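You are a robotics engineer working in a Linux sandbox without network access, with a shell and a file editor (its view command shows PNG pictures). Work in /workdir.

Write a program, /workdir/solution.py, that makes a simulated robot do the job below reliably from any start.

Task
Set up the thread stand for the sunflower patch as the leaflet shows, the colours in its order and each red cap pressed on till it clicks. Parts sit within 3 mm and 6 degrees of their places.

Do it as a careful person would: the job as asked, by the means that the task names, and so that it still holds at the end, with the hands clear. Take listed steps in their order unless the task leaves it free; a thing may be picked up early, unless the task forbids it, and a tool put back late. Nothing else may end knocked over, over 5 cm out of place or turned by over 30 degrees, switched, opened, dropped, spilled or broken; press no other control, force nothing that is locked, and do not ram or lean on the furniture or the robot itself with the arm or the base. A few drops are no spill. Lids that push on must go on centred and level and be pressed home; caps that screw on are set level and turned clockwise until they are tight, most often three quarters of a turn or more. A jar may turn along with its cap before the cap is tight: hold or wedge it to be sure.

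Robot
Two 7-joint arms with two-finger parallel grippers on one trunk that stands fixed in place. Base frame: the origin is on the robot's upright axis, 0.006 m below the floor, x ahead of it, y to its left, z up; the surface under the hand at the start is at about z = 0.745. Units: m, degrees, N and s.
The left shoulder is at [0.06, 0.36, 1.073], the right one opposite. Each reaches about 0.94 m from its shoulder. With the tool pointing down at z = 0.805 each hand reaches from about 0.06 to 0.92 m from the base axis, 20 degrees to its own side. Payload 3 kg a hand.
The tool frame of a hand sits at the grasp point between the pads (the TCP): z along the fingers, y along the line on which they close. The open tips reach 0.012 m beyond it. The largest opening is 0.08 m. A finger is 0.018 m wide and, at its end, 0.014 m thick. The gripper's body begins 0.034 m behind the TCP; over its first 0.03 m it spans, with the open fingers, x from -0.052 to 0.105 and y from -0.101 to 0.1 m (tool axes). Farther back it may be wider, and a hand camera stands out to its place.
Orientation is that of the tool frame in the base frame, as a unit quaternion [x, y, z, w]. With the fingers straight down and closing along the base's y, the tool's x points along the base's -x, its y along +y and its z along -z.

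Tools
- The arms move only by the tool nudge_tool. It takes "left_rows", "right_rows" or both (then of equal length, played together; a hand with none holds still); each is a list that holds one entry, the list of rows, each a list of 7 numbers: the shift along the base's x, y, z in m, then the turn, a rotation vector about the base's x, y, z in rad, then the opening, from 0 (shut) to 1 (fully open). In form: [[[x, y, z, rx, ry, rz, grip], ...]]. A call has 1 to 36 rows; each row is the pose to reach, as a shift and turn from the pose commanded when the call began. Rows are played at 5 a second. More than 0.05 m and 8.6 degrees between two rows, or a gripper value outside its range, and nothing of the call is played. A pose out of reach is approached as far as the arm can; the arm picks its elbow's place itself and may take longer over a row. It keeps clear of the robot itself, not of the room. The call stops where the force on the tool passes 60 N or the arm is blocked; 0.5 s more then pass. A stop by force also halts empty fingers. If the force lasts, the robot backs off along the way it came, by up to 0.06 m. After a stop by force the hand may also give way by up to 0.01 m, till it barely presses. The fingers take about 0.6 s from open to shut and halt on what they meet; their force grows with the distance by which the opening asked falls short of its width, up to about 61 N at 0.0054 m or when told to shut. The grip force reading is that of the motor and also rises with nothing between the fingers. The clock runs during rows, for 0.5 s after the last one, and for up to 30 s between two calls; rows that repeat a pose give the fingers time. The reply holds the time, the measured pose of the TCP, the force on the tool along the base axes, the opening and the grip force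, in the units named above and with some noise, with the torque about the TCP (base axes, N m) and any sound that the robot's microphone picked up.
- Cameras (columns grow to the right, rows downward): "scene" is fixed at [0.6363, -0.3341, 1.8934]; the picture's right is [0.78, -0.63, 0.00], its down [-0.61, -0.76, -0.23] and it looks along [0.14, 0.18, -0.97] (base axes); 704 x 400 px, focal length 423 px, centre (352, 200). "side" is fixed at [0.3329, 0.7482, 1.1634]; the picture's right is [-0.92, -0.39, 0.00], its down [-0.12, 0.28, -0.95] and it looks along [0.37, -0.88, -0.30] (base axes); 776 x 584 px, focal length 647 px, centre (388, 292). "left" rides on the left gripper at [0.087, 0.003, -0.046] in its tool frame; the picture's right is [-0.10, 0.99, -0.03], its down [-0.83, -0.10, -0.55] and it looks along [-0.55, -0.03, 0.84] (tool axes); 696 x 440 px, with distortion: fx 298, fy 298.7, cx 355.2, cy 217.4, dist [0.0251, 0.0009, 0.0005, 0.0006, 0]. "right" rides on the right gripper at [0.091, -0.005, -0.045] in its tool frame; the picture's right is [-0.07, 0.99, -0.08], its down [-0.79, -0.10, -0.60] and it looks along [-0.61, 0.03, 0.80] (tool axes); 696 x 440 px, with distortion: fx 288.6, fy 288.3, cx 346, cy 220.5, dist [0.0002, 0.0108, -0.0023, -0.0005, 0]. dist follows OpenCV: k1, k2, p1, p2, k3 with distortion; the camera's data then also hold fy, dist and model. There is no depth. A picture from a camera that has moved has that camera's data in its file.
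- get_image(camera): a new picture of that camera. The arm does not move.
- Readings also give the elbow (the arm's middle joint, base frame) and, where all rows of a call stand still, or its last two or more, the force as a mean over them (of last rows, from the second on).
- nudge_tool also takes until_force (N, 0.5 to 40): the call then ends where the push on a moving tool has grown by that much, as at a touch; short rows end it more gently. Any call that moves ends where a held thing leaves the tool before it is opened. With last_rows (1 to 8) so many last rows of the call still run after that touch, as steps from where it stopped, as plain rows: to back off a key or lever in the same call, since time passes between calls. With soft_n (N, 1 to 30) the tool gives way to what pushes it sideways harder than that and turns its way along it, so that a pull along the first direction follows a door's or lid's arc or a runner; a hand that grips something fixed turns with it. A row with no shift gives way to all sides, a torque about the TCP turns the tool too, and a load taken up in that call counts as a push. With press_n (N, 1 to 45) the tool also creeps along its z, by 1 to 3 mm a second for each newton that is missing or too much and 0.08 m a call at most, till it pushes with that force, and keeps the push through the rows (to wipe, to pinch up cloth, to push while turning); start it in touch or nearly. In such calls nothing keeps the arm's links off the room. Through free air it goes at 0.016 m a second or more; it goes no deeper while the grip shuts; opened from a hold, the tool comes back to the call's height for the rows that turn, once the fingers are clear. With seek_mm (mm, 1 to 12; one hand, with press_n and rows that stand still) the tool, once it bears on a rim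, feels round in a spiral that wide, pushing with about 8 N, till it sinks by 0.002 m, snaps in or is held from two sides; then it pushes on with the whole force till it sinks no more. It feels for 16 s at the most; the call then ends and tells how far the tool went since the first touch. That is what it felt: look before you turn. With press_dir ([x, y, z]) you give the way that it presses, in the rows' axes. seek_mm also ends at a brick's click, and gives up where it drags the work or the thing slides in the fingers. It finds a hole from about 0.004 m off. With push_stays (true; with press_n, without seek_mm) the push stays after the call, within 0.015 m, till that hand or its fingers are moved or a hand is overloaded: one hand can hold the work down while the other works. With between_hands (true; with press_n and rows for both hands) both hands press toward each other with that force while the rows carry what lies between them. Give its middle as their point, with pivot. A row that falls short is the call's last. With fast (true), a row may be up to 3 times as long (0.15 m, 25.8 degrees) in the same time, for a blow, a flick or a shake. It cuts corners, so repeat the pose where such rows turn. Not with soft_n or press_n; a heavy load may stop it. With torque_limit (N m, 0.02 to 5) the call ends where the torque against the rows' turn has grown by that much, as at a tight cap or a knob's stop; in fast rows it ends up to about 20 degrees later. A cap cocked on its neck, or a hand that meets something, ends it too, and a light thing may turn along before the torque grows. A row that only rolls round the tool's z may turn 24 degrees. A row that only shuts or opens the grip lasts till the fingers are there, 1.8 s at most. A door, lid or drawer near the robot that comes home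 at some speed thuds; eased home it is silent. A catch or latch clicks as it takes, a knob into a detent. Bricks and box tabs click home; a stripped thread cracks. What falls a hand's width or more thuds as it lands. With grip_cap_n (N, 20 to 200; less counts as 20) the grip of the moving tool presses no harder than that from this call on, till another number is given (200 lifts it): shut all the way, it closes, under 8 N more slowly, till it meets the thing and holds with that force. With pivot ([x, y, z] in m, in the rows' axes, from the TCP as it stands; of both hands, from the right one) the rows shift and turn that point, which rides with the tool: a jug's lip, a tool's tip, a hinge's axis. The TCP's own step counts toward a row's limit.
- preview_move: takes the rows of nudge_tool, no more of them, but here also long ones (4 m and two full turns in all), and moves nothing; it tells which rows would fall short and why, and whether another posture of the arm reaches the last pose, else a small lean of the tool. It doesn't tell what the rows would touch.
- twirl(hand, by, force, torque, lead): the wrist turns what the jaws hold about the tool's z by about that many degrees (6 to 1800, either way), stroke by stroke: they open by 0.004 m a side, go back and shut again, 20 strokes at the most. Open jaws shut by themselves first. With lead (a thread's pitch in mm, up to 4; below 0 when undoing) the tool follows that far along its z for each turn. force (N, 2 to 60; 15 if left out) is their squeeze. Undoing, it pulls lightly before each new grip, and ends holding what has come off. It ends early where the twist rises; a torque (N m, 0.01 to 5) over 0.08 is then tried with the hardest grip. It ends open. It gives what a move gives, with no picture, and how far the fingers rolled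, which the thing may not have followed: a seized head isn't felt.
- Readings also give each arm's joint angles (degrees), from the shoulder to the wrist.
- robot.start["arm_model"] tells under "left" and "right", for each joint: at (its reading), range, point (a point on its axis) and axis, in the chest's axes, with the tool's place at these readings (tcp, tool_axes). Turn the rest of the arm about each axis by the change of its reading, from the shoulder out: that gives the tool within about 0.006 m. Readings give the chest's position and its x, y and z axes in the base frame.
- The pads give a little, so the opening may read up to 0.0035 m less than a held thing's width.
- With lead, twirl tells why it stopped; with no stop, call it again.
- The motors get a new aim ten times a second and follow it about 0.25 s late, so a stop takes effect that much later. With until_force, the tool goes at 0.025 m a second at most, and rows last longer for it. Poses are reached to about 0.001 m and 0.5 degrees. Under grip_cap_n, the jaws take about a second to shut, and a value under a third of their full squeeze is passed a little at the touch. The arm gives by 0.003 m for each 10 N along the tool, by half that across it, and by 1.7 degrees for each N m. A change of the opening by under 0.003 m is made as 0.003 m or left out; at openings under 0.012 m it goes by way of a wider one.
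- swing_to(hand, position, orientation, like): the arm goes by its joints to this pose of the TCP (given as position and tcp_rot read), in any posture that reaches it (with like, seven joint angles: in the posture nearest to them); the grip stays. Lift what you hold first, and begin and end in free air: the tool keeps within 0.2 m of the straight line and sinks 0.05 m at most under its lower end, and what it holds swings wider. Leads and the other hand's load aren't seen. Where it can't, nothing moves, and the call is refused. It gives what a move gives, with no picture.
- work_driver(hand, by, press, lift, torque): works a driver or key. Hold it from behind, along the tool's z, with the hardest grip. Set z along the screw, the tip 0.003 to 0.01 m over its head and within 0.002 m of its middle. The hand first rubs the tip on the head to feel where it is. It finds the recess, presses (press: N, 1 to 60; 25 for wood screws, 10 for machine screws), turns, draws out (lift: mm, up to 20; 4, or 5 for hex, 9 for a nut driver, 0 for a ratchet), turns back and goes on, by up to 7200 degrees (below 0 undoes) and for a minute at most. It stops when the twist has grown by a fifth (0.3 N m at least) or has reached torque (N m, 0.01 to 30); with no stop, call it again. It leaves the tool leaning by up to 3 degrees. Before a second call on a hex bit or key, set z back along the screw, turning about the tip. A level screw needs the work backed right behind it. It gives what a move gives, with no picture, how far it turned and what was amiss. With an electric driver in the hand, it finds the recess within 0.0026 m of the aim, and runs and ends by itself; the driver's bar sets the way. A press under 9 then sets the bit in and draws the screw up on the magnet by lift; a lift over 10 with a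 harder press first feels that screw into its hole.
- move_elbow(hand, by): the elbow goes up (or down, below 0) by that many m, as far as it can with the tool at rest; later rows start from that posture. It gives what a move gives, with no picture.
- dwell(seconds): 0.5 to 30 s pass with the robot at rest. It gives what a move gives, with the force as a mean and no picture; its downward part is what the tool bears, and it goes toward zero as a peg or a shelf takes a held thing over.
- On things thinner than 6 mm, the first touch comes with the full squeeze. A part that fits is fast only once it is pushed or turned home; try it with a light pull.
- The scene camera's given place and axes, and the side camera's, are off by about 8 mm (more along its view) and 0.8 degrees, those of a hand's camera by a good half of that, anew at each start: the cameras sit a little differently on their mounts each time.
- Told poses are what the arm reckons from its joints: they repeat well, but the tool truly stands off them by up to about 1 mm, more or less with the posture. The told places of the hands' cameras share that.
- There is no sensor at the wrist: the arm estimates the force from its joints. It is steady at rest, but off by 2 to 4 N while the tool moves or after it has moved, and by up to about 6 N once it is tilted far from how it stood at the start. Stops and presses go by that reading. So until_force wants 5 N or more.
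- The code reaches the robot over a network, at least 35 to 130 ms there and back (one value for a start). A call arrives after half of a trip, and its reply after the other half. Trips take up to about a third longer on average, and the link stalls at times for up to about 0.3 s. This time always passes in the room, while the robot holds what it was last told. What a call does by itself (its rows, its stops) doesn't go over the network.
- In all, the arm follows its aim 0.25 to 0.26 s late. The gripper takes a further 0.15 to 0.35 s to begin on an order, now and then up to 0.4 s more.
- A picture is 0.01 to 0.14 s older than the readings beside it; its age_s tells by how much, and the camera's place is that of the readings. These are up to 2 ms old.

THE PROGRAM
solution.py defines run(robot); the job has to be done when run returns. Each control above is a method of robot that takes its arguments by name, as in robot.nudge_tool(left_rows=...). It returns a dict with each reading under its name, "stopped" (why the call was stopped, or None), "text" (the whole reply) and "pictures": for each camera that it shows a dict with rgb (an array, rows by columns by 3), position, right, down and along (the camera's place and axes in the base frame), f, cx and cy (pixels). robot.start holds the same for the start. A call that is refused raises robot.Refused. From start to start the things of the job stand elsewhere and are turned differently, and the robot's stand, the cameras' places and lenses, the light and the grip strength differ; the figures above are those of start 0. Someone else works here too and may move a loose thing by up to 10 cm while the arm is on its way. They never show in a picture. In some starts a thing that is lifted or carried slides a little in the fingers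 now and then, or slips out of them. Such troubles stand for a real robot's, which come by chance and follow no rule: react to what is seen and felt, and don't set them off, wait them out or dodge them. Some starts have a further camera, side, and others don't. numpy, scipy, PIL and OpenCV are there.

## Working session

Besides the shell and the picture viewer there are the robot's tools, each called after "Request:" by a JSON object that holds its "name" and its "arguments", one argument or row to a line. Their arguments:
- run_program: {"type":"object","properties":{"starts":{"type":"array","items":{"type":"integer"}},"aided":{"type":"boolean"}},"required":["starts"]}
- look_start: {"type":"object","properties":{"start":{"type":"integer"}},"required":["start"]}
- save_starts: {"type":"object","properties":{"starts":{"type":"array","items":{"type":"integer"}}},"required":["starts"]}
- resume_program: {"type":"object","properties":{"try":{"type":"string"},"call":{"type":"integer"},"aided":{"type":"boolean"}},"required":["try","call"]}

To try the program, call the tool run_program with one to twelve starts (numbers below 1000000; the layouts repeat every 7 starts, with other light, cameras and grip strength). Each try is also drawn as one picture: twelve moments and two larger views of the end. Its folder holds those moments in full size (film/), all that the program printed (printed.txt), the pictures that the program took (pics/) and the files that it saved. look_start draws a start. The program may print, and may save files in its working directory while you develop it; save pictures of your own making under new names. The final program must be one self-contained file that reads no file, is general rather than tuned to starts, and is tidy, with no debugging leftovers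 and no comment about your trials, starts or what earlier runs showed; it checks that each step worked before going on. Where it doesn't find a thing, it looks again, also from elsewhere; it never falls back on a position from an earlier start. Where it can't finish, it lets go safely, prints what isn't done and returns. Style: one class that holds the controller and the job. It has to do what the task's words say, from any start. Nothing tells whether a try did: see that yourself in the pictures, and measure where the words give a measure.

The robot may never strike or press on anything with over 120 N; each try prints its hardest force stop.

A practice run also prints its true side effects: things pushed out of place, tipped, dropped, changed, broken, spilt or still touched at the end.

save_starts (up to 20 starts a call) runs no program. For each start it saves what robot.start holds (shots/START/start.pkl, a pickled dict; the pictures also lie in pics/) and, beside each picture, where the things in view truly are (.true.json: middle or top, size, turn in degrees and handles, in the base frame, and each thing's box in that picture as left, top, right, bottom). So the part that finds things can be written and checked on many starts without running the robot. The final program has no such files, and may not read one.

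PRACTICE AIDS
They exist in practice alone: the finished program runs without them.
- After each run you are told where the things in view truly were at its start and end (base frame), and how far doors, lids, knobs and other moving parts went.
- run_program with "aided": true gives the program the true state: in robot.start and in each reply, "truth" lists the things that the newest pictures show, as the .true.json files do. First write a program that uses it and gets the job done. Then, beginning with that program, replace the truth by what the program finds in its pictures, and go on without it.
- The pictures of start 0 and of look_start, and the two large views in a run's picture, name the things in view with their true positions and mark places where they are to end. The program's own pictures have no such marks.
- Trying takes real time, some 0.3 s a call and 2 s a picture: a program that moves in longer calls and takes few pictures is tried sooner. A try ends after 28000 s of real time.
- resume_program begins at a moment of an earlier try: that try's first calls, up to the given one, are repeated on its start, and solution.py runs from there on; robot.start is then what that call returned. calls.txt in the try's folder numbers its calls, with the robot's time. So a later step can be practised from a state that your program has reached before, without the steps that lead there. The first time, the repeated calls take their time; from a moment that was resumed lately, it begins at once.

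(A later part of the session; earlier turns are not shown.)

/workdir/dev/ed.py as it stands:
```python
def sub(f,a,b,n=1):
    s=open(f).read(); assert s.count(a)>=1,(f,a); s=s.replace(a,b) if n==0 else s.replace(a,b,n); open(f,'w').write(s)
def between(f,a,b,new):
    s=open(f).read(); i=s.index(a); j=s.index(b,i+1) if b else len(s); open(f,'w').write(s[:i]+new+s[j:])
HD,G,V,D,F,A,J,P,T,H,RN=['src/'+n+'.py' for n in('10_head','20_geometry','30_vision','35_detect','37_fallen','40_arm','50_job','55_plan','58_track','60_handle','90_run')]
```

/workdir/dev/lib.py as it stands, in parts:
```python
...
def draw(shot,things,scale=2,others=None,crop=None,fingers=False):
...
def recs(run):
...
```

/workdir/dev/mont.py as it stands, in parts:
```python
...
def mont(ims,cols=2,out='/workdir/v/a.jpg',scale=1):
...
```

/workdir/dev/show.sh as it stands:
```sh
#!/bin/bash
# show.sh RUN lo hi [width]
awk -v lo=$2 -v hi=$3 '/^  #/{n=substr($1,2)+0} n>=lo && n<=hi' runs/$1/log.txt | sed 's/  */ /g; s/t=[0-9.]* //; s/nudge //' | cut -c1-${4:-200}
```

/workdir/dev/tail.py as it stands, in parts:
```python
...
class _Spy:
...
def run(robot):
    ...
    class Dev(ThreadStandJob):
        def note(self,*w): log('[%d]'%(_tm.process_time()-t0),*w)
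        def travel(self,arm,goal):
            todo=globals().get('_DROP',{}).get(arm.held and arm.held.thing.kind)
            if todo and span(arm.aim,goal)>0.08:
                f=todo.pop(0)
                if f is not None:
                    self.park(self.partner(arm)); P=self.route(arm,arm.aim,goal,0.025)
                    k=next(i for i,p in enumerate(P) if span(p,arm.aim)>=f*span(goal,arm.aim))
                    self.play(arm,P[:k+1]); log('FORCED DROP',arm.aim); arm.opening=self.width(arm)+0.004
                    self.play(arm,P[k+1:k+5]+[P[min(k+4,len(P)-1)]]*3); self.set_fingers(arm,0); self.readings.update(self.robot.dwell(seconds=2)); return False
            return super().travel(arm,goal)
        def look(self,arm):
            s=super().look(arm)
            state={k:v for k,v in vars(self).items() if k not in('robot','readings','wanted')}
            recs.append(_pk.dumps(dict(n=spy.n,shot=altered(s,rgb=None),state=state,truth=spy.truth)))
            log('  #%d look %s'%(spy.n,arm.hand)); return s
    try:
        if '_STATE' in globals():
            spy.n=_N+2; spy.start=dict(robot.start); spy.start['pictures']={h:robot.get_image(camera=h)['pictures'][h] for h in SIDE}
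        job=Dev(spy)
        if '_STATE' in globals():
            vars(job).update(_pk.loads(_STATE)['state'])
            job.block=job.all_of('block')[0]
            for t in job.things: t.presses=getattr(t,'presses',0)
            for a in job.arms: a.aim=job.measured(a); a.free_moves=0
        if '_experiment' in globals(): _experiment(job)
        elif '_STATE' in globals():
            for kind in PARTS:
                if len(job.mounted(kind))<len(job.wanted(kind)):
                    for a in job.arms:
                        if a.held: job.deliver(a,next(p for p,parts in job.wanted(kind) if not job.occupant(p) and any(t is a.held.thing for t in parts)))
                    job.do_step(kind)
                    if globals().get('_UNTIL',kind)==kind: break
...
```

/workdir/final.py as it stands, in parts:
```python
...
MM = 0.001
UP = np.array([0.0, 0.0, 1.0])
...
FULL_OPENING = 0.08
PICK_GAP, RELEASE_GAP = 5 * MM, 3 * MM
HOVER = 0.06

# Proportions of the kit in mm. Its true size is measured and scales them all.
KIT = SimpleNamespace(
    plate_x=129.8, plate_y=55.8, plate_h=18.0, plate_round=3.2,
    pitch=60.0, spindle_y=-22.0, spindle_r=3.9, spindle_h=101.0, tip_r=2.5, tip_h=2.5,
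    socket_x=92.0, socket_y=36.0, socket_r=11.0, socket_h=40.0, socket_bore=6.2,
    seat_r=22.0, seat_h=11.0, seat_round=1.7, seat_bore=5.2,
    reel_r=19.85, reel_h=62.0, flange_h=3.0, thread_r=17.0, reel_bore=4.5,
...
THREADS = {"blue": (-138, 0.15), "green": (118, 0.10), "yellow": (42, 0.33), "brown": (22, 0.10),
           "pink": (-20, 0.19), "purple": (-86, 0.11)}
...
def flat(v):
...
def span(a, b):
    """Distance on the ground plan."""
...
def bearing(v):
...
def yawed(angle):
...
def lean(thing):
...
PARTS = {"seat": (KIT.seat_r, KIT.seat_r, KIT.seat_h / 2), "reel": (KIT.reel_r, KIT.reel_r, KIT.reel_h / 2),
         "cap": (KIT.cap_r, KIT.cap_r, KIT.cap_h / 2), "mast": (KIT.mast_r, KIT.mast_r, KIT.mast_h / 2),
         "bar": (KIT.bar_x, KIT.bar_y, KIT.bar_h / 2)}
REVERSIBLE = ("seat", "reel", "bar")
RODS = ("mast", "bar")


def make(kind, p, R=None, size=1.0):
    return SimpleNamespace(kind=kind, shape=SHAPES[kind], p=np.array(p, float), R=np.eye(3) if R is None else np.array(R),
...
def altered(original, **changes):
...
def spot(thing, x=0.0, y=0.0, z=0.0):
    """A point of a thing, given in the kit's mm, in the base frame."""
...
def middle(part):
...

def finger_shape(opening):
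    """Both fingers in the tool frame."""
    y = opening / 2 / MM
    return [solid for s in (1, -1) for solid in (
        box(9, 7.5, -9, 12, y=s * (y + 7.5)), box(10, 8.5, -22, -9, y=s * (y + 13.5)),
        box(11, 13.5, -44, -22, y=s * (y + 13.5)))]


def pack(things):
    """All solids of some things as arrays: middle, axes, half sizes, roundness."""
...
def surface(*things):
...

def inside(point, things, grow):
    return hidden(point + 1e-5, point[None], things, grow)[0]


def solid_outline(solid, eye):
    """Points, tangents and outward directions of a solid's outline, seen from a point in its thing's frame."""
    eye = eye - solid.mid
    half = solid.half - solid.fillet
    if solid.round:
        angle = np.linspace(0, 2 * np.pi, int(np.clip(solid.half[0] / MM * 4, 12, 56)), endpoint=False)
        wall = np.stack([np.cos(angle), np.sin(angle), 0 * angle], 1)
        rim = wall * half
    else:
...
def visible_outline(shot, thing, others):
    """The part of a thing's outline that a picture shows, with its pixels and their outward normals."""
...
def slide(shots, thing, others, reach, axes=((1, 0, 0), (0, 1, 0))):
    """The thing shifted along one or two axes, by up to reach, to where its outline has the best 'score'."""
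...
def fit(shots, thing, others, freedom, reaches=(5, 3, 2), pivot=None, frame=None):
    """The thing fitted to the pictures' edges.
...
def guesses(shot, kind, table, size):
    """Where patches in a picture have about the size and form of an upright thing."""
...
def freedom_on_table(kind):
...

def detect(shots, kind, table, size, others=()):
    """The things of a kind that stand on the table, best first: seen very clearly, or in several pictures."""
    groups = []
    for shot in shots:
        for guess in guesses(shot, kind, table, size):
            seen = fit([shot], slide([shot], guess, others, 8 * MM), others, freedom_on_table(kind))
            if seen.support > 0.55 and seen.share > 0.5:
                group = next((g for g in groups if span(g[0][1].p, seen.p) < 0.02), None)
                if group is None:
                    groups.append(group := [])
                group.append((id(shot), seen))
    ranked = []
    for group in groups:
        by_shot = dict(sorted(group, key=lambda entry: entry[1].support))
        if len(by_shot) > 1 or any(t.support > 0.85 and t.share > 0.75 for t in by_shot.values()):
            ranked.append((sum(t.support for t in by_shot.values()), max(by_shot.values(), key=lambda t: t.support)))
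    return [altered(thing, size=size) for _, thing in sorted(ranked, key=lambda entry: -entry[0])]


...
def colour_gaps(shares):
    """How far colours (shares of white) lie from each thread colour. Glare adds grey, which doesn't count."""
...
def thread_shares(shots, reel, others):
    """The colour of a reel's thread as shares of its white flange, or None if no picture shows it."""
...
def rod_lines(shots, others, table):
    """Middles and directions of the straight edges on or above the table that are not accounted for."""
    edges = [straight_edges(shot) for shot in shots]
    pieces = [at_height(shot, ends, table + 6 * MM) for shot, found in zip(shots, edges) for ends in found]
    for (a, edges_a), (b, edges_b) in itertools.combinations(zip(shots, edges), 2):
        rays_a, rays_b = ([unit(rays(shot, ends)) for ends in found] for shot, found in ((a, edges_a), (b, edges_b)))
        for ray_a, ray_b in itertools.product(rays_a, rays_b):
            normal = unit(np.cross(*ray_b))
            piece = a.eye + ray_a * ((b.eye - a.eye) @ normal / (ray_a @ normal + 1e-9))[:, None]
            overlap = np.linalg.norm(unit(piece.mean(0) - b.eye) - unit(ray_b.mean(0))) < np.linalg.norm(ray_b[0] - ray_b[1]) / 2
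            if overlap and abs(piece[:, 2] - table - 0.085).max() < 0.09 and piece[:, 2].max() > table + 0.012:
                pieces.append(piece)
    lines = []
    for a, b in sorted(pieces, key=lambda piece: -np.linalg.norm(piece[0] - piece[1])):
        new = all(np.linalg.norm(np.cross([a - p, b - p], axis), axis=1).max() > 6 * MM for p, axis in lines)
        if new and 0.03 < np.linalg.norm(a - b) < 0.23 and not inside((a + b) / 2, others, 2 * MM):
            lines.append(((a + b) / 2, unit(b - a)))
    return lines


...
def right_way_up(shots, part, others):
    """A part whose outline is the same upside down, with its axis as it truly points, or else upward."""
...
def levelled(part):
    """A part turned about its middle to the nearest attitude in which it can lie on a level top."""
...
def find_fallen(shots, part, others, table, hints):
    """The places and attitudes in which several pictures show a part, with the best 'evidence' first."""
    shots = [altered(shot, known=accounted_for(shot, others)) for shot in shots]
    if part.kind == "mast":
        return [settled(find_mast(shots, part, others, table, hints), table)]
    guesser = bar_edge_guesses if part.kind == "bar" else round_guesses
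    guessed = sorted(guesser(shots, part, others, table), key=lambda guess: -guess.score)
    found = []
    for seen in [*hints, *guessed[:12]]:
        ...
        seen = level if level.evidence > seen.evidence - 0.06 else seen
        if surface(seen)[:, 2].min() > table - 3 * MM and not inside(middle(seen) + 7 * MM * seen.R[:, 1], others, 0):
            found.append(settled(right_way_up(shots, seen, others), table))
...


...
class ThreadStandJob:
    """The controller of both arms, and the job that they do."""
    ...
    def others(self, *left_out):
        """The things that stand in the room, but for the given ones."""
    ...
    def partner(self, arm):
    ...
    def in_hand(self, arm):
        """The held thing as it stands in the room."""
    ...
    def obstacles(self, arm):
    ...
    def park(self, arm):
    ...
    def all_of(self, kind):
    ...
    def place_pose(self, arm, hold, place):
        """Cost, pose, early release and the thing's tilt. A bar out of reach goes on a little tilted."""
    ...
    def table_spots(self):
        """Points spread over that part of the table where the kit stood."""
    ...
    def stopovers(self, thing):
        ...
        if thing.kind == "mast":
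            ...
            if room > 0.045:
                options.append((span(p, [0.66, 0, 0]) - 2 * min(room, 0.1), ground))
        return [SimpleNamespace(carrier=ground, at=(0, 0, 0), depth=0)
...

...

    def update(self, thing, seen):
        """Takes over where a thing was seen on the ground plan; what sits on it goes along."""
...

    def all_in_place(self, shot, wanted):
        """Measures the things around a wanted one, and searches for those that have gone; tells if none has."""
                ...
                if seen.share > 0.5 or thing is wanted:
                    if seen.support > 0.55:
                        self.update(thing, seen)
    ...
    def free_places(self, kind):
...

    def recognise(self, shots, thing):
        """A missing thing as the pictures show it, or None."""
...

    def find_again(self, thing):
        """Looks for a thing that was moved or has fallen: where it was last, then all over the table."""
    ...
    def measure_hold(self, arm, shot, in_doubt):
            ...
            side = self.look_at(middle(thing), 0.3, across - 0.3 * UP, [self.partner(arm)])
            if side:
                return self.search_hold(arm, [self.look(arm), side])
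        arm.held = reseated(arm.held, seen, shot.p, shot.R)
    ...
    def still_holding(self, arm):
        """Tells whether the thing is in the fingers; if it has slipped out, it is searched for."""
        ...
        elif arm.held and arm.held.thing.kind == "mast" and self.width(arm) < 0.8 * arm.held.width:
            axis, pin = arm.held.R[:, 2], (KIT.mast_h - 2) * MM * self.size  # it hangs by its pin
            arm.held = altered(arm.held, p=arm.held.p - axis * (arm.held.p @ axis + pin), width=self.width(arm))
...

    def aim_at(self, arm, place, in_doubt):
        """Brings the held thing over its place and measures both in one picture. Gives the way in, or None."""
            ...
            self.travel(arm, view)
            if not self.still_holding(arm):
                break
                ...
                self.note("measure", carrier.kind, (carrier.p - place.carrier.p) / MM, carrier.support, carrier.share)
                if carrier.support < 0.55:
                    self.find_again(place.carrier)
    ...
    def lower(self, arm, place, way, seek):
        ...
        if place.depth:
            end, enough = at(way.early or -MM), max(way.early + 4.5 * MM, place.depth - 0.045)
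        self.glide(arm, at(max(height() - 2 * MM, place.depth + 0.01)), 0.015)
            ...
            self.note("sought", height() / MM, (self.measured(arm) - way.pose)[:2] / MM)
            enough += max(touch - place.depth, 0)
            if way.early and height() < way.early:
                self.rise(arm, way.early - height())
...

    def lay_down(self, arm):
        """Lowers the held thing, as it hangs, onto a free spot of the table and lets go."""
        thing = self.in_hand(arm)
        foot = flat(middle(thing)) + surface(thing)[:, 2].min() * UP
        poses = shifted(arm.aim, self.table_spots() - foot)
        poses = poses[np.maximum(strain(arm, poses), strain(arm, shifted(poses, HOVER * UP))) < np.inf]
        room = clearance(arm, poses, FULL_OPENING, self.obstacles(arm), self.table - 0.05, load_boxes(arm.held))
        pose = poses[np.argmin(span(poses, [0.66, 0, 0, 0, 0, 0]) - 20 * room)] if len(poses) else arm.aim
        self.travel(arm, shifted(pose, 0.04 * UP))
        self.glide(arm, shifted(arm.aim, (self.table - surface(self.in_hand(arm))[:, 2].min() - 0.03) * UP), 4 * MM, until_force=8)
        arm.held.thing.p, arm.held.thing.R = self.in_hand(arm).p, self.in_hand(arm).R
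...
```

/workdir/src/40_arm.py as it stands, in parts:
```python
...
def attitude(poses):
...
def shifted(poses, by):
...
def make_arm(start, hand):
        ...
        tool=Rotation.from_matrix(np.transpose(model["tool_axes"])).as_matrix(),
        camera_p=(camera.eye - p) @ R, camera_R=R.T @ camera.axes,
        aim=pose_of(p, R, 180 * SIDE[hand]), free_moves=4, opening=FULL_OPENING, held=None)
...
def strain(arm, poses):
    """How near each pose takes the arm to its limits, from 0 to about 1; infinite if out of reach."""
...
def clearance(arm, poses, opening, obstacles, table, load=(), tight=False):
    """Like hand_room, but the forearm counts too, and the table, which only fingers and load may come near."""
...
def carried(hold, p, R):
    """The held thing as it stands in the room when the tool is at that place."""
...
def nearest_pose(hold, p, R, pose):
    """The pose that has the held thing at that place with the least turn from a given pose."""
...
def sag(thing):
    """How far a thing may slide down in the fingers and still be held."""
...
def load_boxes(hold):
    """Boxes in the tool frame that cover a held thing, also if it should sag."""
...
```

View /workdir/v/a.jpg

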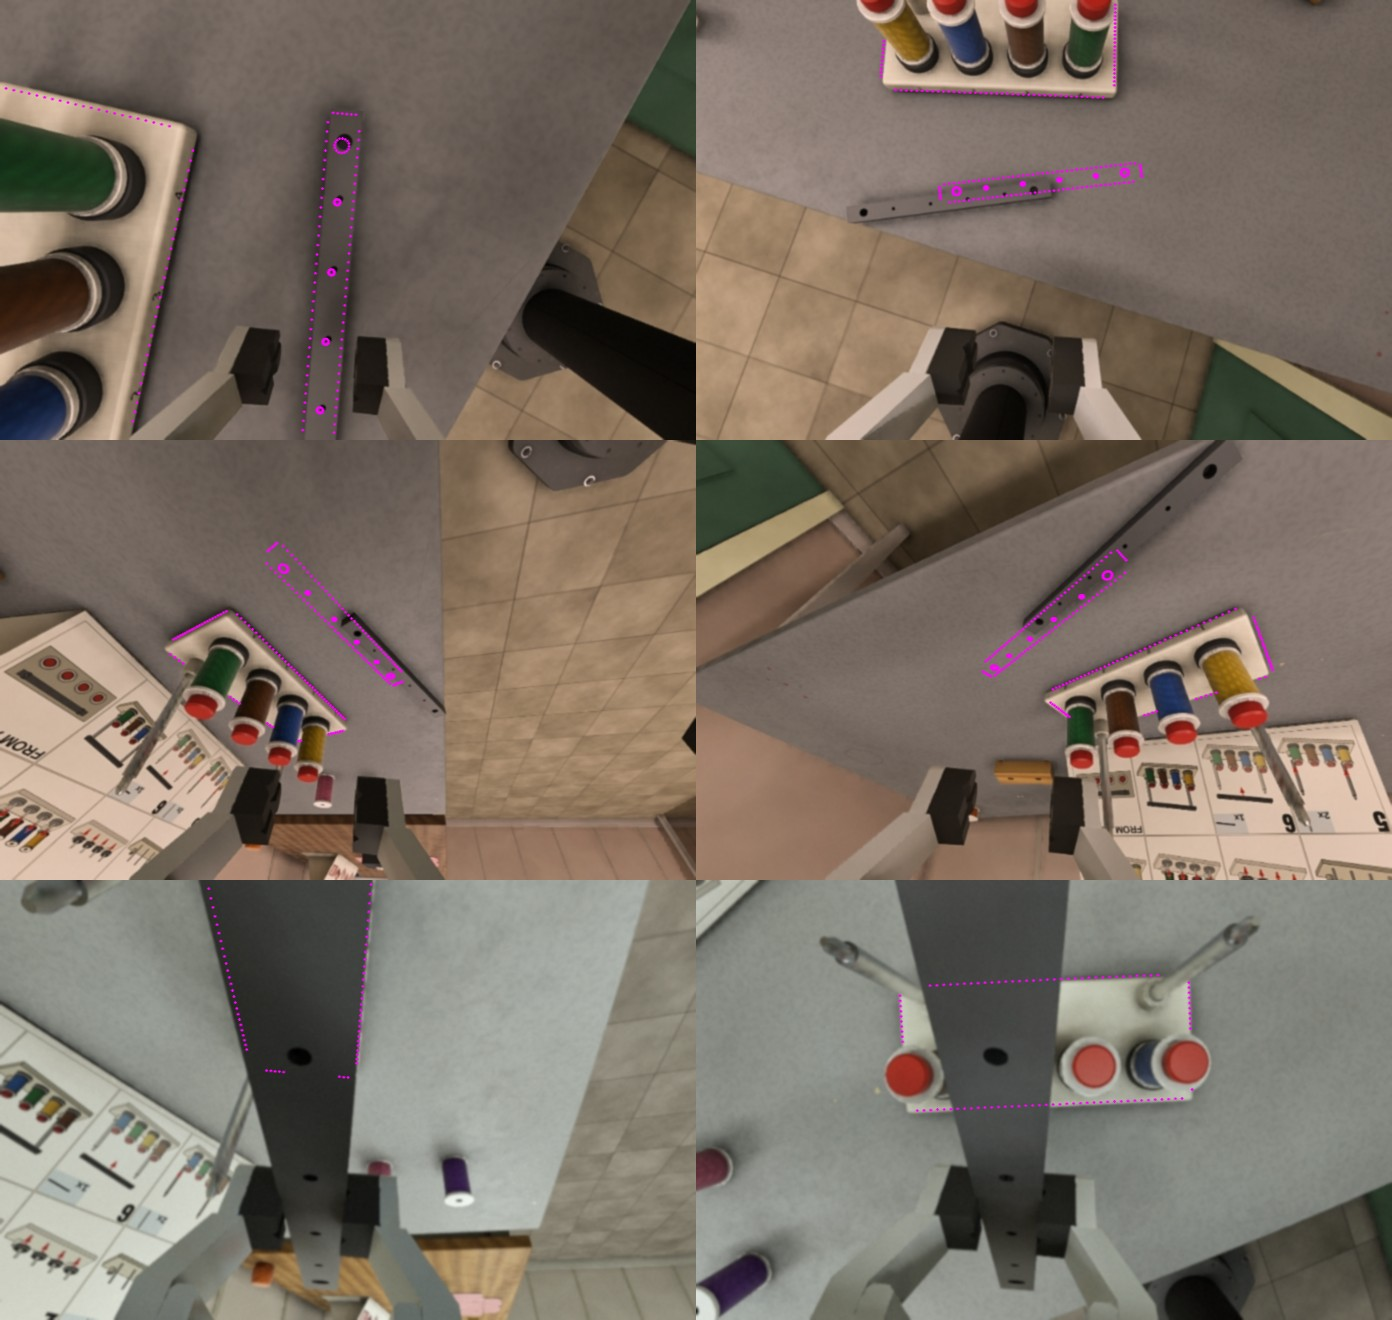

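```bash
cd /workdir && dev/show.sh 014_start31 299 313 420 | grep -v '#30[0-5]'; dev/show.sh 014_start24 250 256 220; dev/show.sh 014_start31 446 450 330
```

```text
 #299 look right
[65] measure stand [ 1.9946 0.6908 -0.261 ] 0.8938 0.1783
[65] placed mast [-0.1561 0.0787 -0.9122] 0.3491 0.8810 0.7216
[65] placed mast [-0.0881 -0.4526 -0.4982] 0.1480 0.7042 0.7320
[67] plan bar 0 right 4.7656 [ 0.6522 -0.1333 0.751 -103.7463 10. -0. ] 
[67] measure bar [-0.513 -0.7837 -0.1931] 0.8619 0.9302
[67] gripped bar 17.2000 17.9120 [ 0.5728 -0.4284 -0.1394]
 #306 look right
[68] measure stand [-1.1087 -1.0962 -0.4892] 1.0000 0.1879
[68] own bar [ 0.2516 -0.1685 0.0198] 0.4881
 #307 l n=16 d=[ 300.4 -442.1 53. ] -> [0.75, 0.0376, 1.0881] F[-3.4, 1.8, 0.5] w0.0338/0.0 q[51, 36, -46, 83, 74, 68, -95] 
 #308 look left
 #309 look right
[70] hold bar [0.17 0.299 0.0952] [ 0.0295 -0.1578 -0.1345] 0.2279 0.2279 0.7114
 #310 r n=6 d=[66.6 50.6 -2.2] -> [0.8403, -0.094, 0.9573] F[-1.5, -0.4, -2.3] w0.0172/49.4 q[-143, -64, 143, 43, 23, 69, -91] 
 #311 r n=19 d=[ -0. 0. -50.9] {'until_force': 9} -> [0.8404, -0.0944, 0.9299] F[-2.4, -0.9, -1.4] w0.0172/49.6 q[-151, -62, 162, 46, 4, 64, -86] ['right hand out of reach, approached as far as the arm can: row 8 (row 8: the arm would meet the other arm; short by 0.003 m and 0.0 degrees)']
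[70] down 22.9583 of 15.9217 early 0.0000 [ 0.2862 -0.4412]
 #312 r n=5 d=[0. 0. 0.] {'press_n': 10, 'seek_mm': 4, 'press_dir': [0, 0, -1]} -> [0.8404, -0.0938, 0.9268] F[-1.3, -1.4, -0.6] w0.0172/48.5 q[-151, -62, 162, 46, 5, 64, -86] ["right hand out of reach, approached as far as the arm can: row 1, 2, 3, 4, 5 (row 1: the arm would meet the robot's body; short by 0.0 m and 0.0 degrees)"]
[70] sought 19.8583 [0.2862 0.1588]
 #313 r n=2 d=[ 0. 0. 20.] -> [0.8405, -0.0938, 0.9457] F[-1.1, -2.6, -3.2] w0.0172/49.4 q[-150, -61, 161, 44, 5, 66, -86] 
 #250 look right
[48] measure stand [ 1.1095 -2.3372 0.1275] 0.8824 0.1299
[48] own bar [ 0.2525 -0.2544 -0.025 ] 0.5767
 #251 l n=16 d=[ 306.6 -441.3 49.3] -> [0.7568, 0.0383, 1.0839] F[1.6, -0.3, -1.4] w0.0454/0.1 q[9, 30, 11, 83, 44, 51, -85] 
 #252 look left
 #253 look right
[50] hold bar [ 0.1967 0.2293 -0.1575] [ 0.0013 0.303 -0.0051] 0.2594 0.2594 0.7479
 #254 r n=6 d=[68.9 49.6 -2.2] -> [0.8404, -0.0942, 0.9551] F[2.2, -1.4, 0.0] w0.0173/64.5 q[26, 60, -12, 44, 1, 67, -85] 
 #255 r n=19 d=[ 0.1 0.1 -49.7] {'until_force': 9} -> [0.8407, -0.0931, 0.9107] F[2.2, 0.1, 1.7] w0.0173/63.9 q[26, 62, -12, 46, 0, 63, -84] stopped in row 19 (right hand): the force on the tool changed by as much as was
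[50] down 4.2092 of 15.9603 early 0.0000 [-0.1652 0.5613]
 #256 r n=2 d=[0. 0. 0.] -> [0.8407, -0.0931, 0.9107] F[2.3, 0.1, 1.8] w0.0241/0.0 q[26, 62, -12, 46, 0, 63, -84] 
 #446 r n=19 d=[ -0.1 -0. -49.9] {'until_force': 9} -> [0.8383, -0.0943, 0.9173] F[0.1, 1.7, -0.7] w0.0172/48.7 q[-149, -61, 161, 50, 5, 61, -85] stopped in row 19 (right hand): the force on the tool changed by as much as was asked; the commanded pose now lies on the row's line, as far along as the tool got ["stopped in row 19 (
[105] down 9.8257 of 15.9217 early 0.0000 [1.1732 0.0303]
 #447 r n=5 d=[0. 0. 0.] {'press_n': 10, 'seek_mm': 5, 'press_dir': [0, 0, -1]} -> [0.8352, -0.0907, 0.9089] F[-1.5, -0.2, -0.2] w0.0172/48.7 q[-150, -61, 162, 49, 6, 62, -87] stopped in row 5 (right hand): the arm was blocked (arm near the other arm); the commanded pose is now the measured one ["right hand out of reach, approac
[105] sought 1.4257 [-1.9268 3.6303]
 #448 r n=2 d=[0. 0. 0.] -> [0.8352, -0.0907, 0.9088] F[-2.1, -0.3, -0.9] w0.0242/0.0 q[-150, -61, 162, 49, 6, 62, -87] 
 #449 r n=5 d=[ 0. 0. 50.] -> [0.8352, -0.0907, 0.909] F[-2.0, -0.4, -1.0] w0.0242/0.1 q[-150, -61, 162, 49, 6, 62, -86] stopped in row 1 (left hand): the arm was blocked (arm near the other arm); the commanded pose is now the measured one ['stopped in row 1 (left hand): the arm was blocked (arm near the other arm); the commande
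 #450 look right
[105] placed bar [-1.7929 -0.0249 -0.142 ] 0.5467 0.3375 0.4826
```

```bash
cd /workdir && dev/show.sh 014_start27 211 233 190 | grep -v look; echo; dev/show.sh 014_start30 229 250 190 | grep -v look
```

```text
[43] measure block [-1.6596 -2.0448 0.4589] 1.0000 0.8382
 #212 r n=14 d=[ -1.7 -2.1 -59.9] {'until_force': 9} -> [0.8566, -0.2565, 0.8774] F[0.5, -0.4, 1.7] w0.0209/0.1 q[3, 49, 5, 79, -35, 29, -125] 
 #213 r n=2 d=[0. 0. 0.] {'grip_cap_n': 200} -> [0.8567, -0.257, 0.8778] F[0.3, -1.5, 1.4] w0.0112/39.1 q[3, 49, 5, 79, -35, 29, -126] 
[43] gripped mast 11.2000 11.0392 [ 0.4603 -0.4615 0.0662]
 #214 r n=7 d=[ 0. 0. 39.] -> [0.8564, -0.2572, 0.9176] F[0.0, -0.6, -2.6] w0.0062/39.1 q[2, 45, 7, 80, -33, 32, -128] 
 #215 r n=22 d=[-42. 296.8 66.1] -> [0.8142, 0.0397, 0.9823] F[-1.1, -0.5, 0.5] w0.0062/39.2 q[19, 53, 17, 59, -34, 46, -138] 
[43] measure stand [-1.3274 -0.4651 0.1046] 1.0000 0.2854
[43] own mast [ 1.4297 0.6721 -0.0044] 0.6979
 #217 l n=15 d=[ 318.4 -250.9 -24.8] -> [0.7684, 0.2287, 1.0234] F[0.4, -0.2, 0.4] w0.0/30.2 q[-24, 33, 33, 91, 33, 53, -96] 
[43] hold mast [-0.7553 0.8673 0.0028] [0.3207 0.7635 0.166 ] 0.1649 0.1649 0.5398
 #220 r n=1 d=[ 0.6 -0.1 -2.3] -> [0.8149, 0.0397, 0.9809] F[-1.1, -0.2, -0.4] w0.0062/39.1 q[19, 54, 17, 57, -34, 47, -139] 
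 #221 r n=24 d=[ 0. 0. -69.3] {'until_force': 9} -> [0.8157, 0.0406, 0.9226] F[-0.2, -1.0, -0.2] w0.0062/38.9 q[20, 58, 16, 58, -35, 43, -137] stopped in row 24 (right hand): the force on th
[43] down 10.3785 of 20.9364 early 0.0000 [0.7521 0.7402]
 #222 r n=5 d=[0. 0. 0.] {'press_n': 10, 'seek_mm': 4, 'press_dir': [0, 0, -1]} -> [0.8162, 0.0386, 0.9219] F[-1.6, 0.3, 7.4] w0.0059/38.8 q[19, 58, 16, 59, -35, 41, -138] ['the right tool w
[43] sought 9.6785 [ 1.2521 -1.2598]
 #223 r n=3 d=[ 0. 0. 31.3] -> [0.8154, 0.038, 0.9473] F[0.5, -0.8, -1.5] w0.0059/39.3 q[19, 56, 17, 59, -34, 44, -139] 
 #224 l n=15 d=[-318.4 251. 25. ] -> [0.4495, 0.4802, 1.0488] F[2.0, -0.2, 0.4] w0.0/30.6 q[-36, -28, 21, 151, 4, 48, -139] 
 #225 r n=5 d=[-0.5 1.8 35.8] -> [0.8154, 0.0402, 0.9833] F[-2.2, 0.3, 0.0] w0.0059/39.5 q[19, 54, 17, 57, -33, 48, -139] 
[44] measure stand [ 0.0082 -0.3656 0.1253] 1.0000 0.2930
[44] own mast [ 1.2466 0.169 -0.0193] 0.7241
 #227 l n=15 d=[ 317.8 -250.9 -24.2] -> [0.7673, 0.229, 1.024] F[-2.5, 0.2, -0.9] w0.0/30.8 q[-25, 33, 33, 92, 32, 52, -96] 
[44] hold mast [ 0.1149 -0.1243 -0.0071] [0.0079 0.2194 0.0015] 0.2288 0.2288 0.6283
 #230 r n=1 d=[-0.1 -3.1 -2.1] -> [0.8149, 0.0373, 0.9809] F[0.5, 1.8, 1.1] w0.0059/39.2 q[19, 54, 17, 58, -34, 47, -139] 
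 #231 r n=24 d=[ 0.2 -0.1 -69.6] {'until_force': 9} -> [0.8146, 0.0374, 0.9427] F[-0.4, 1.4, 0.5] w0.0062/38.8 q[19, 56, 16, 59, -35, 43, -137] stopped in row 14 (right hand): the force on t
[44] down 30.2611 of 20.9364 early 0.0000 [-0.7323 0.3299]
 #232 r n=5 d=[0. 0. 0.] {'press_n': 10, 'seek_mm': 5, 'press_dir': [0, 0, -1]} -> [0.8112, 0.0405, 0.9416] F[-0.1, -2.2, 5.2] w0.0062/39.5 q[19, 56, 16, 59, -35, 44, -137] ['the right tool 
[44] sought 29.1611 [-4.1323 3.4299]
 #233 r n=2 d=[ 0. 0. 20.] -> [0.8111, 0.0411, 0.956] F[0.6, -1.1, -0.8] w0.0062/38.6 q[19, 55, 17, 59, -34, 45, -138] 

 #229 r n=18 d=[-97.2 287.1 42.2] -> [0.7502, -0.1836, 0.9539] F[-1.3, -0.5, -1.1] w0.0106/34.0 q[12, 26, 1, 108, -22, 19, -145] 
[40] measure stand [ 0.7047 -0.1467 0.0867] 0.9686 0.2125
[40] own mast [2.0048 0.2802 0.0051] 0.6401
 #231 l n=17 d=[ 326. -467. -26.2] -> [0.7758, 0.0133, 1.0118] F[-0.2, 1.2, 0.0] w0.0448/0.1 q[22, 49, -11, 59, 55, 74, -101] 
[41] hold mast [ 1.0654 0.5873 -0.0053] [0.1595 0.2656 0.0835] 0.2642 0.2642 0.6806
 #234 r n=1 d=[-0.4 0.2 -2.1] -> [0.7503, -0.1833, 0.9515] F[0.3, 0.2, -0.5] w0.0106/34.2 q[13, 26, 0, 108, -23, 18, -144] 
 #235 r n=24 d=[ -0.1 0. -70.6] {'until_force': 9} -> [0.7501, -0.1826, 0.8953] F[-0.7, -0.6, -0.1] w0.0106/34.6 q[16, 33, -3, 108, -24, 12, -141] stopped in row 23 (right hand): the force o
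[41] down 13.2621 of 21.7351 early 0.0000 [0.5119 0.5576]
 #236 r n=5 d=[0. 0. 0.] {'press_n': 10, 'seek_mm': 4, 'press_dir': [0, 0, -1]} -> [0.7496, -0.1824, 0.8945] F[0.0, -0.5, 8.3] w0.0106/34.1 q[15, 33, -2, 108, -26, 12, -140] ['the right tool
[41] sought 12.4621 [0.0119 0.7576]
 #237 r n=3 d=[ 0. 0. 29.3] -> [0.7478, -0.1827, 0.9184] F[-0.1, 0.6, -0.2] w0.0106/33.8 q[14, 30, 0, 108, -25, 15, -142] 
 #238 l n=17 d=[-325.8 467. 26.2] -> [0.4495, 0.4798, 1.0377] F[0.0, 0.7, -1.0] w0.0448/0.1 q[13, -28, -27, 151, -26, 51, -115] 
 #239 r n=7 d=[ 1.8 -0.4 35.3] -> [0.7504, -0.1825, 0.9532] F[-0.4, 0.9, -1.0] w0.0106/34.1 q[12, 26, 1, 108, -24, 19, -143] 
[41] measure stand [ 0.0947 0.9218 -0.0057] 0.9833 0.2032
[41] own mast [1.5179 0.4689 0.0087] 0.6450
 #241 l n=17 d=[ 327.3 -466.6 -26.9] -> [0.7766, 0.0134, 1.0107] F[-1.1, -0.3, 0.0] w0.0448/0.0 q[22, 50, -10, 58, 55, 75, -101] 
[41] hold mast [0.7501 0.3908 0.0361] [0.0379 1.0889 0.0125] 0.2587 0.2587 0.6699
 #244 r n=1 d=[-1.1 -2. -1.7] -> [0.7491, -0.1844, 0.9521] F[-0.5, -0.7, -0.6] w0.0106/33.9 q[11, 26, 2, 108, -23, 19, -144] 
 #245 r n=25 d=[ 0.1 -0.1 -71.3] {'until_force': 9} -> [0.7501, -0.1852, 0.9162] F[-1.4, 0.5, -0.2] w0.0106/34.0 q[12, 30, 1, 108, -25, 16, -142] stopped in row 13 (right hand): the force on
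[41] down 34.6556 of 21.7351 early 0.0000 [ 0.7682 -0.686 ]
 #246 r n=5 d=[0. 0. 0.] {'press_n': 10, 'seek_mm': 5, 'press_dir': [0, 0, -1]} -> [0.7537, -0.1851, 0.8944] F[-0.9, -0.4, -0.1] w0.0106/33.8 q[11, 33, 1, 107, -27, 14, -141] stopped in row 
[41] sought 12.8556 [ 4.3682 -0.586 ]
 #247 r n=2 d=[0. 0. 0.] -> [0.7536, -0.1851, 0.8944] F[-0.8, -0.6, 0.0] w0.0179/0.1 q[11, 33, 1, 107, -27, 14, -141] 
 #248 r n=5 d=[ 0. 0. 50.] -> [0.7535, -0.185, 0.944] F[-0.6, -0.1, 0.6] w0.0179/0.0 q[9, 28, 4, 107, -25, 19, -143] 
[41] placed mast [0.1074 0.0589 1.1183] 0.2602 0.7889 0.8041
 #250 r n=14 d=[-303.5 -295. 93.3] -> [0.4501, -0.4798, 1.0372] F[0.5, 0.9, -0.5] w0.0179/0.1 q[-5, -25, -9, 151, -15, 47, -124] 
```

```bash
cd /workdir && cat > dev/at.py <<'E'
import sys; sys.path.insert(0,'/workdir/dev')
from lib import *
_R={}
def at(run,*ns):
    """job with the state of the last picture, and the shots"""
    R=_R.setdefault(run,None) or recs(run); _R[run]=R
    G=[r for r in R if r.n in ns]; job=ThreadStandJob.__new__(ThreadStandJob); vars(job).update(G[-1].state)
    job.note=lambda *w:print('   ',*w)
    return job,[g.shot for g in G]
E
cat > /tmp/s.py <<'E'
import sys; sys.path.insert(0,'dev')
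from at import *
job,shots=at('014_start25',246,248,250); t=job.all_of('bar')[0]; o=job.others(t)
for s in shots:
    for g in guesses(s,'bar',job.table,job.size):
        f=fit([s],slide([s],g,o,8*MM),o,freedom_on_table('bar')); print(g.p,f.p,f.support,f.share)
    print('-')
tr=altered(t,p=np.array([.591,.003,job.table]),R=yawed(-78))
for s in shots: f=fit([s],slide([s],tr,o,8*MM),o,freedom_on_table('bar')); print(f.p,f.support,f.share)
mont([draw(s,[tr],1.0,o) for s in shots],2)
job,shots=at('014_start27',*range(275,282)); print(len(shots)); t=[m for m in job.all_of('mast') if not m.place][0]; o=job.others(t)
for place in job.free_places('mast'):
    h=altered(t,p=spot(place.carrier,*place.at),R=place.carrier.R); f=fit(shots,h,o,(1,1,5,1,1,0,0)); print(place.at,f.support,f.share,f.evidence,lean(f),[round(fit([s],h,o,(1,1,5,1,1,0,0)).support,2) for s in shots])
E
python3 /tmp/s.py; grep -c . runs/014_start25/calls.txt; sed -n 241,251p runs/014_start25/calls.txt | cut -c1-80
```

```text
[0.5913 0.0016 0.7464] [0.5914 0.0016 0.7464] 0.9590796184199196 1.0
-
[0.5913 0.0032 0.7464] [0.5913 0.0032 0.7464] 0.9857461557047708 1.0
-
[ 0.5915 -0.0002  0.7464] [ 0.5914 -0.0001  0.7464] 0.9744358533766212 0.9825581395348837
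-
[0.5914 0.0017 0.7464] 0.956431419474738 1.0
[0.5913 0.0031 0.7464] 0.9856814468247549 1.0
[0.5914 0.     0.7465] 0.9728938646603864 0.9825581395348837
2
(-92.0, 36.0, 18.0) 0.7071240452797183 0.8041237113402062 0.32696275479213627 0.1716531795710827 [np.float64(0.71), np.float64(0.73)]
(92.0, 36.0, 18.0) 0.06545602804949495 0.7835051546391752 -0.17772146328208369 0.12752385899648647 [np.float64(0.07), np.float64(0.07)]
(30.0, 0, 8.0) 0.125 0.16494845360824742 -0.014432989690721649 0.06062751027182197 [np.float64(0.12), 0.0]
251
241 559.3 s nudge_tool
242 559.3 s get_image
243 562.7 s nudge_tool
244 564.2 s nudge_tool
245 567.8 s nudge_tool
246 567.9 s get_image
247 573.6 s nudge_tool
248 573.7 s get_image
249 577.6 s nudge_tool
250 577.7 s get_image
251 591.0 s nudge_tool
```

```bash
cd /workdir && cat > /tmp/e.py <<'E'
import sys; sys.path.insert(0,'dev')
from ed import *
between(G,'def inside(','def solid_outline(','''def inside(points, things, grow):
    """Which points lie inside the things, each grown by a margin."""
    mid, axes, half, is_round = pack(things)
    local = abs((points - mid[:, None]) @ axes)
    local[is_round, :, 0] = span(local[is_round], 0)
    return (local < half[:, None] + grow).all(2).any(0)


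''')
sub(F,"not inside((a + b) / 2, others, 2 * MM):","not inside((a + b) / 2, others, 2 * MM)[0]:")
sub(F,"not inside(middle(seen) + 7 * MM * seen.R[:, 1], others, 0):","inside(surface(seen), others, -2 * MM).mean() < 0.1:")
sub(D,'''def detect(shots''','''def remeasure(shot, thing, others):
    """A thing as a picture shows it at or very near a given place."""
    turns = thing.kind in ("stand", "bar", "block") or 10 < lean(thing) < 170
    return fit([shot], slide([shot], thing, others, 3 * MM), others, (3, 3, 0.7, 0.1, 0.1, 2 * turns, 0), (4, 3, 2))


def attested(shots, thing, others):
    """Whether pictures, each of which may be a little off, show a thing at a given place."""
    views = [remeasure(shot, thing, others) for shot in shots]
    evidence, share = np.mean([(view.evidence, view.share) for view in views], 0)
    return share > 0.1 and evidence > max(share, 0.3) * (0.25 if thing.kind in RODS else 0.35)


def detect(shots''')
between(T,'    def update(','    def all_in_place(','''    def riders(self, carrier):
        return [part for part in self.things if part.place and part.place.carrier is carrier]

    def update(self, thing, seen):
        """Takes over where a thing was seen on the ground plan; what sits on it goes along."""
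        change = seen.R @ thing.R.T
        thing.p, thing.R = flat(seen.p) + thing.p * UP, yawed(bearing(change[:, 0])) @ thing.R
        for part in self.riders(thing):
            part.p, part.R = spot(thing, *part.place.at), yawed(bearing(change[:, 0])) @ part.R

    def occluders(self, *left_out):
        return self.others(*left_out) + [self.in_hand(arm) for arm in self.arms if arm.held]

    def measure(self, shot, thing):
        return remeasure(shot, thing, self.occluders(thing))

''')
sub(G,'''def finger_shape(''','''def assembly(carrier, parts):
    """A carrier and the parts in its places as one thing."""
    return altered(carrier, shape=carrier.shape + [altered(solid, mid=solid.mid + np.multiply(part.place.at, MM))
                                                   for part in parts for solid in part.shape])


def finger_shape(''')
E
python3 /tmp/e.py; cat > /tmp/s.py <<'E'
import sys; sys.path.insert(0,'dev')
from at import *
rng=np.random.default_rng(0); out={}
for run in sys.argv[1:]:
  for r in recs(run):
    a=[a for a in r.arms if a.held and a.hand==r.shot.hand]
    if not a or span(r.shot.p,r.stand.p)>.13: continue
    job,(s,)=at(run,r.n); arm=[a for a in job.arms if a.held][0]; st=job.stand; held=[carried(arm.held,s.p,s.R)]
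    W=assembly(st,job.riders(st)); oW=job.others(st,*job.riders(st))+held
    def both(d):
        p0=st.p.copy(); job.update(st,altered(st,p=p0+d)); x=remeasure(s,st,job.others(st)+held); y=remeasure(s,altered(W,p=st.p),oW); job.update(st,altered(st,p=p0)); return x,y
    x,y=both(0); row=[x.support,y.support,x.share,y.share,span(x.p,y.p)/MM]
    w=[both(st.R@[d,0,0]) for d in (.06*st.size,-.06*st.size,.035,-.09)]
    row+=[max(x.support for x,y in w[:2]),max(y.support for x,y in w[:2]),max(x.support for x,y in w[2:]),max(y.support for x,y in w[2:])]
    out.setdefault(arm.held.thing.kind,[]).append(row)
for k,v in out.items(): print(k,len(v)); print(np.percentile(v,[0,50,100],axis=0).round(2))
E
OMP_NUM_THREADS=1 python3 /tmp/s.py 014_start2{0,1,2,3,4,6}
```

```text
seat 25
[[0.82 0.82 0.36 0.36 0.   0.37 0.34 0.18 0.14]
 [0.9  0.9  0.77 0.83 0.03 0.59 0.53 0.24 0.2 ]
 [0.99 0.99 0.89 0.93 0.12 0.8  0.8  0.36 0.36]]
reel 30
[[0.81 0.72 0.32 0.55 0.03 0.28 0.46 0.24 0.11]
 [0.87 0.88 0.46 0.79 0.17 0.44 0.56 0.28 0.18]
 [0.94 0.93 0.81 0.94 0.39 0.58 0.72 0.4  0.24]]
cap 24
[[0.92 0.71 0.28 0.51 0.02 0.22 0.46 0.19 0.07]
 [0.97 0.76 0.31 0.87 0.1  0.34 0.57 0.27 0.12]
 [1.   0.95 0.37 0.98 0.27 0.51 0.78 0.37 0.21]]
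mast 28
[[0.97 0.78 0.2  0.11 0.03 0.23 0.46 0.23 0.09]
 [1.   0.86 0.23 0.69 0.19 0.34 0.62 0.34 0.12]
 [1.   1.   0.29 0.89 1.01 0.86 0.86 0.74 0.5 ]]
bar 9
[[0.82 0.68 0.07 0.04 0.3  0.44 0.2  0.44 0.12]
 [0.96 0.78 0.13 0.2  0.72 0.55 0.31 0.63 0.23]
 [1.   1.   0.15 0.45 1.24 1.   0.47 1.   0.53]]
```

```bash
cd /workdir && cat > /tmp/e.py <<'E'
import sys; sys.path.insert(0,'dev')
from ed import *
between(D,'def remeasure(','def attested(','''def remeasure(shot, thing, others):
    """A thing as a picture shows it at or very near a given place, and whether it is 'there' at all."""
    turns = thing.kind in ("stand", "bar", "block") or 10 < lean(thing) < 170
    seen = fit([shot], slide([shot], thing, others, 3 * MM), others, (3, 3, 0.7, 0.1, 0.1, 2 * turns, 0), (4, 3, 2))
    return altered(seen, there=seen.support > {"stand": 0.7, "mast": 0.35}.get(thing.kind, 0.55))


def pushed_aside(shots, thing, others):
    """A large thing, which may be partly covered, where its outline fits best around its last place."""
    guessed = [slide(shots, altered(thing, R=yawed(angle) @ thing.R), others, 0.11) for angle in range(-24, 25, 3)]
    fitted = [fit(shots, slide(shots, guess, others, 8 * MM), others, freedom_on_table(thing.kind), (8, 5, 3))
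              for guess in [thing] + sorted(guessed, key=lambda guess: -guess.score)[:4]]
    return max(fitted, key=lambda seen: seen.evidence)


''')
sub(T,'''                    if seen.support > 0.55:''','''                    if seen.there:''')
between(T,'    def recognise(','    def find_again(','''    def sightings(self, shots, thing, others):
        """Where the pictures show a thing of this kind that is not accounted for, the likeliest first."""
        if thing.kind in PARTS:
            guessed = [altered(thing, p=spot(place.carrier, *place.at), R=place.carrier.R)
                       for place in self.free_places(thing.kind)]
        else:
            guessed = [pushed_aside(shots, assembly(thing, self.riders(thing)), others)]
        upright = detect(shots, thing.kind, self.table, self.size, others) if thing.kind != "mast" else []
        for seen in guessed + sorted(upright, key=lambda seen: span(seen.p, thing.p) - seen.support):
            if attested(shots, seen, others):
                yield right_way_up(shots, seen, others)
        if thing.kind in PARTS:
            yield from (seen for seen in find_fallen(shots, thing, others, self.table, guessed) if seen.evidence > 0.25)

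    def recognise(self, shots, thing):
        """A missing thing as the pictures show it, or None."""
        others = self.occluders(thing, *self.riders(thing))
        for seen in self.sightings(shots, thing, others) if shots else []:
            shares = thread_shares(shots, seen, others) if thing.kind == "reel" else None
            self.note("candidate", seen.p, lean(seen), getattr(seen, "evidence", None))
            if shares is None or colour_gaps(shares)[list(THREADS).index(thing.colour)] < 1.5:
                return seen
        return None

''')
sub(T,'''            if side:
                return self.search_hold''','''            self.park(self.partner(arm))
            if side:
                return self.search_hold''')
sub(H,'if carrier.support < 0.55:','if not carrier.there:')
between(H,'    def aim_at(','            if not self.still_holding(arm):','''    def view_over(self, arm, place, pose):
        """The pose for looking at a place, above the one that has the held thing in it. The bar is kept out of the view."""
        view = shifted(pose, (place.depth + sag(arm.held.thing) + 0.02) * UP)
        if arm.held.thing.kind != "bar" or not place.depth:
            return view
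        for back in (0.08, 0.12, 0.16, 0.2):
            pose = shifted(view, 0.03 * yawed(view[3])[:, 0] - back * self.stand.R[:, 1] + 0.01 * UP)
            p, R = pose[:3], attitude(pose)
            camera = altered(arm.camera, eye=p + R @ arm.camera_p, axes=R @ arm.camera_R)
            if visible_outline(camera, self.stand, self.others(self.stand) + [carried(arm.held, p, R)]).share > 0.12:
                break
        return pose

    def aim_at(self, arm, place, in_doubt):
        """Brings the held thing over its place and measures both in one picture. Gives the way in, or None."""
        for _ in range(4):
            way = self.place_pose(arm, arm.held, place) if self.still_holding(arm) else None
            if way is None or way.pose is None:
                break
            self.travel(arm, self.view_over(arm, place, way.pose))
''')
sub(A,'camera_p=(camera.eye - p) @ R, camera_R','camera=camera, camera_p=(camera.eye - p) @ R, camera_R')
sub(H,'max(way.early + 4.5 * MM, place.depth - 0.045)','max(way.early + 4.5 * MM, place.depth - SAFELY_IN[arm.held.thing.kind] * MM)')
sub(H,'''            enough += max(touch - place.depth, 0)
''','''            sunk = max(touch - place.depth, 0)  # by so much at least it has slid down in the fingers
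            enough += sunk
            arm.held = altered(arm.held, p=arm.held.p - sunk * arm.held.R[:, 2] * (arm.held.thing.kind == "mast"))
''')
sub(G,'RODS = ("mast", "bar")\n','RODS = ("mast", "bar")\n# How many mm a part must have gone in for it to be let go.\nSAFELY_IN = {"seat": 45, "reel": 45, "cap": 3.5, "mast": 7, "bar": 11}\n')
sub(H,'(KIT.mast_h - 2) * MM','(KIT.mast_h + 2) * MM')
between(H,'    def lay_down(','        self.travel(arm, shifted(pose, 0.04 * UP))','''    def lay_down(self, arm):
        """Lowers the held thing, as near level as it hangs, onto a free spot of the table and lets go."""
        thing = levelled(self.in_hand(arm))
        foot = flat(middle(thing)) + surface(thing)[:, 2].min() * UP
        level = nearest_pose(arm.held, thing.p, thing.R, arm.aim)
        poses = shifted(level, self.table_spots() - foot)
        poses = poses[np.maximum(strain(arm, poses), strain(arm, shifted(poses, HOVER * UP))) < np.inf]
        room = clearance(arm, poses, FULL_OPENING, self.obstacles(arm), self.table - 0.05, load_boxes(arm.held))
        pose = poses[np.argmin(span(poses[:, :3], TABLE_MIDDLE) - 20 * room)] if len(poses) else arm.aim
''')
sub(P,'span(p, [0.66, 0, 0])','span(p, TABLE_MIDDLE)')
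sub(HD,'HOVER = 0.06\n','HOVER = 0.06\nTABLE_MIDDLE = np.array([0.66, 0, 0])  # where both arms reach best\n')
E
python3 /tmp/e.py; sed -i "s/state={k:v for k,v in vars(self).items() if k not in('robot','readings','wanted')}/state={k:v for k,v in vars(self).items() if k not in('robot','readings','wanted')}\n            for a in self.arms: a.camera.rgb=np.zeros(a.camera.rgb.shape[:2]+(0,))/" dev/tail.py
sed -i "s/            for a in job.arms: a.aim=job.measured(a); a.free_moves=0/            for a in job.arms: a.aim=job.measured(a); a.free_moves=0; a.camera=make_shot(spy.start['pictures'][a.hand])/" dev/tail.py
cat >> dev/at.py <<'E'
def poser(job,shots):
    job.in_hand=lambda arm: carried(arm.held,arm.aim[:3],attitude(arm.aim))
E
cat > /tmp/s.py <<'E'
import sys; sys.path.insert(0,'dev')
from at import *
job,shots=at('014_start25',246,248,250); t=job.all_of('bar')[0]; print(job.recognise(shots,t).p)
print([(f.p,lean(f),f.evidence) for f in find_fallen(shots,t,job.others(t),job.table,[])[:4]])
st=job.stand; p0,R0=st.p.copy(),st.R
for d,a in (([.07,.06,0],5),([0,.06,0],0),([-.03,-.09,0],-12)):
    job.update(st,altered(st,p=p0+d,R=yawed(a)@R0)); t0=time.time(); f=job.recognise(shots,st); print('stand',f and (f.p-p0,bearing((f.R@R0.T)[:,0])),time.time()-t0)
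job,shots=at('014_start27',*range(275,284)); print(len(shots)); t=[m for m in job.all_of('mast') if not m.place][0]; print(job.recognise(shots,t).p)
job,shots=at('014_start28',278,280,282); poser(job,shots); print(job.recognise(shots,job.stand).p-job.stand.p)
E
OMP_NUM_THREADS=1 python3 /tmp/s.py
```

```text
    candidate [0.5913 0.0032 0.7464] 0.0 0.6857461557047708
[0.5913 0.0032 0.7464]
[(array([ 0.7183, -0.0524,  0.7819]), np.float64(89.99999999999993), np.float64(0.3064323508221172)), (array([ 0.7052, -0.0528,  0.7829]), np.float64(89.99999999999999), np.float64(0.2763430698194366)), (array([ 0.7405, -0.1411,  0.846 ]), np.float64(19.293497953121783), np.float64(0.0035845722300011794)), (array([ 0.775 , -0.1625,  0.7551]), np.float64(90.00000002110644), np.float64(-0.014919458783191114))]
    candidate [ 0.77   -0.0382  0.7479] 1.9090959104164224e-06 0.355535813501374
stand (array([-0.0021, -0.0031,  0.0016]), np.float64(-0.03345296378810576)) 3.4562699794769287
    candidate [ 0.77   -0.0382  0.7479] 0.0 0.3554046026069198
stand (array([-0.0021, -0.0031,  0.0016]), np.float64(-0.031992384347632144)) 3.4284374713897705
    candidate [ 0.77   -0.0382  0.7479] 1.9090959104164224e-06 0.3554046026069198
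stand (array([-0.0021, -0.0031,  0.0016]), np.float64(-0.033241356670797535)) 3.483746290206909
3
    candidate [0.8127 0.0393 0.7654] 8.537736462515939e-07 None
[0.8127 0.0393 0.7654]Traceback (most recent call last):
  File "/tmp/s.py", line 9, in <module>
    job,shots=at('014_start28',278,280,282); poser(job,shots); print(job.recognise(shots,job.stand).p-job.stand.p)
                                                                     ^^^^^^^^^^^^^^^^^^^^^^^^^^^^^^^^
AttributeError: 'NoneType' object has no attribute 'p'
```

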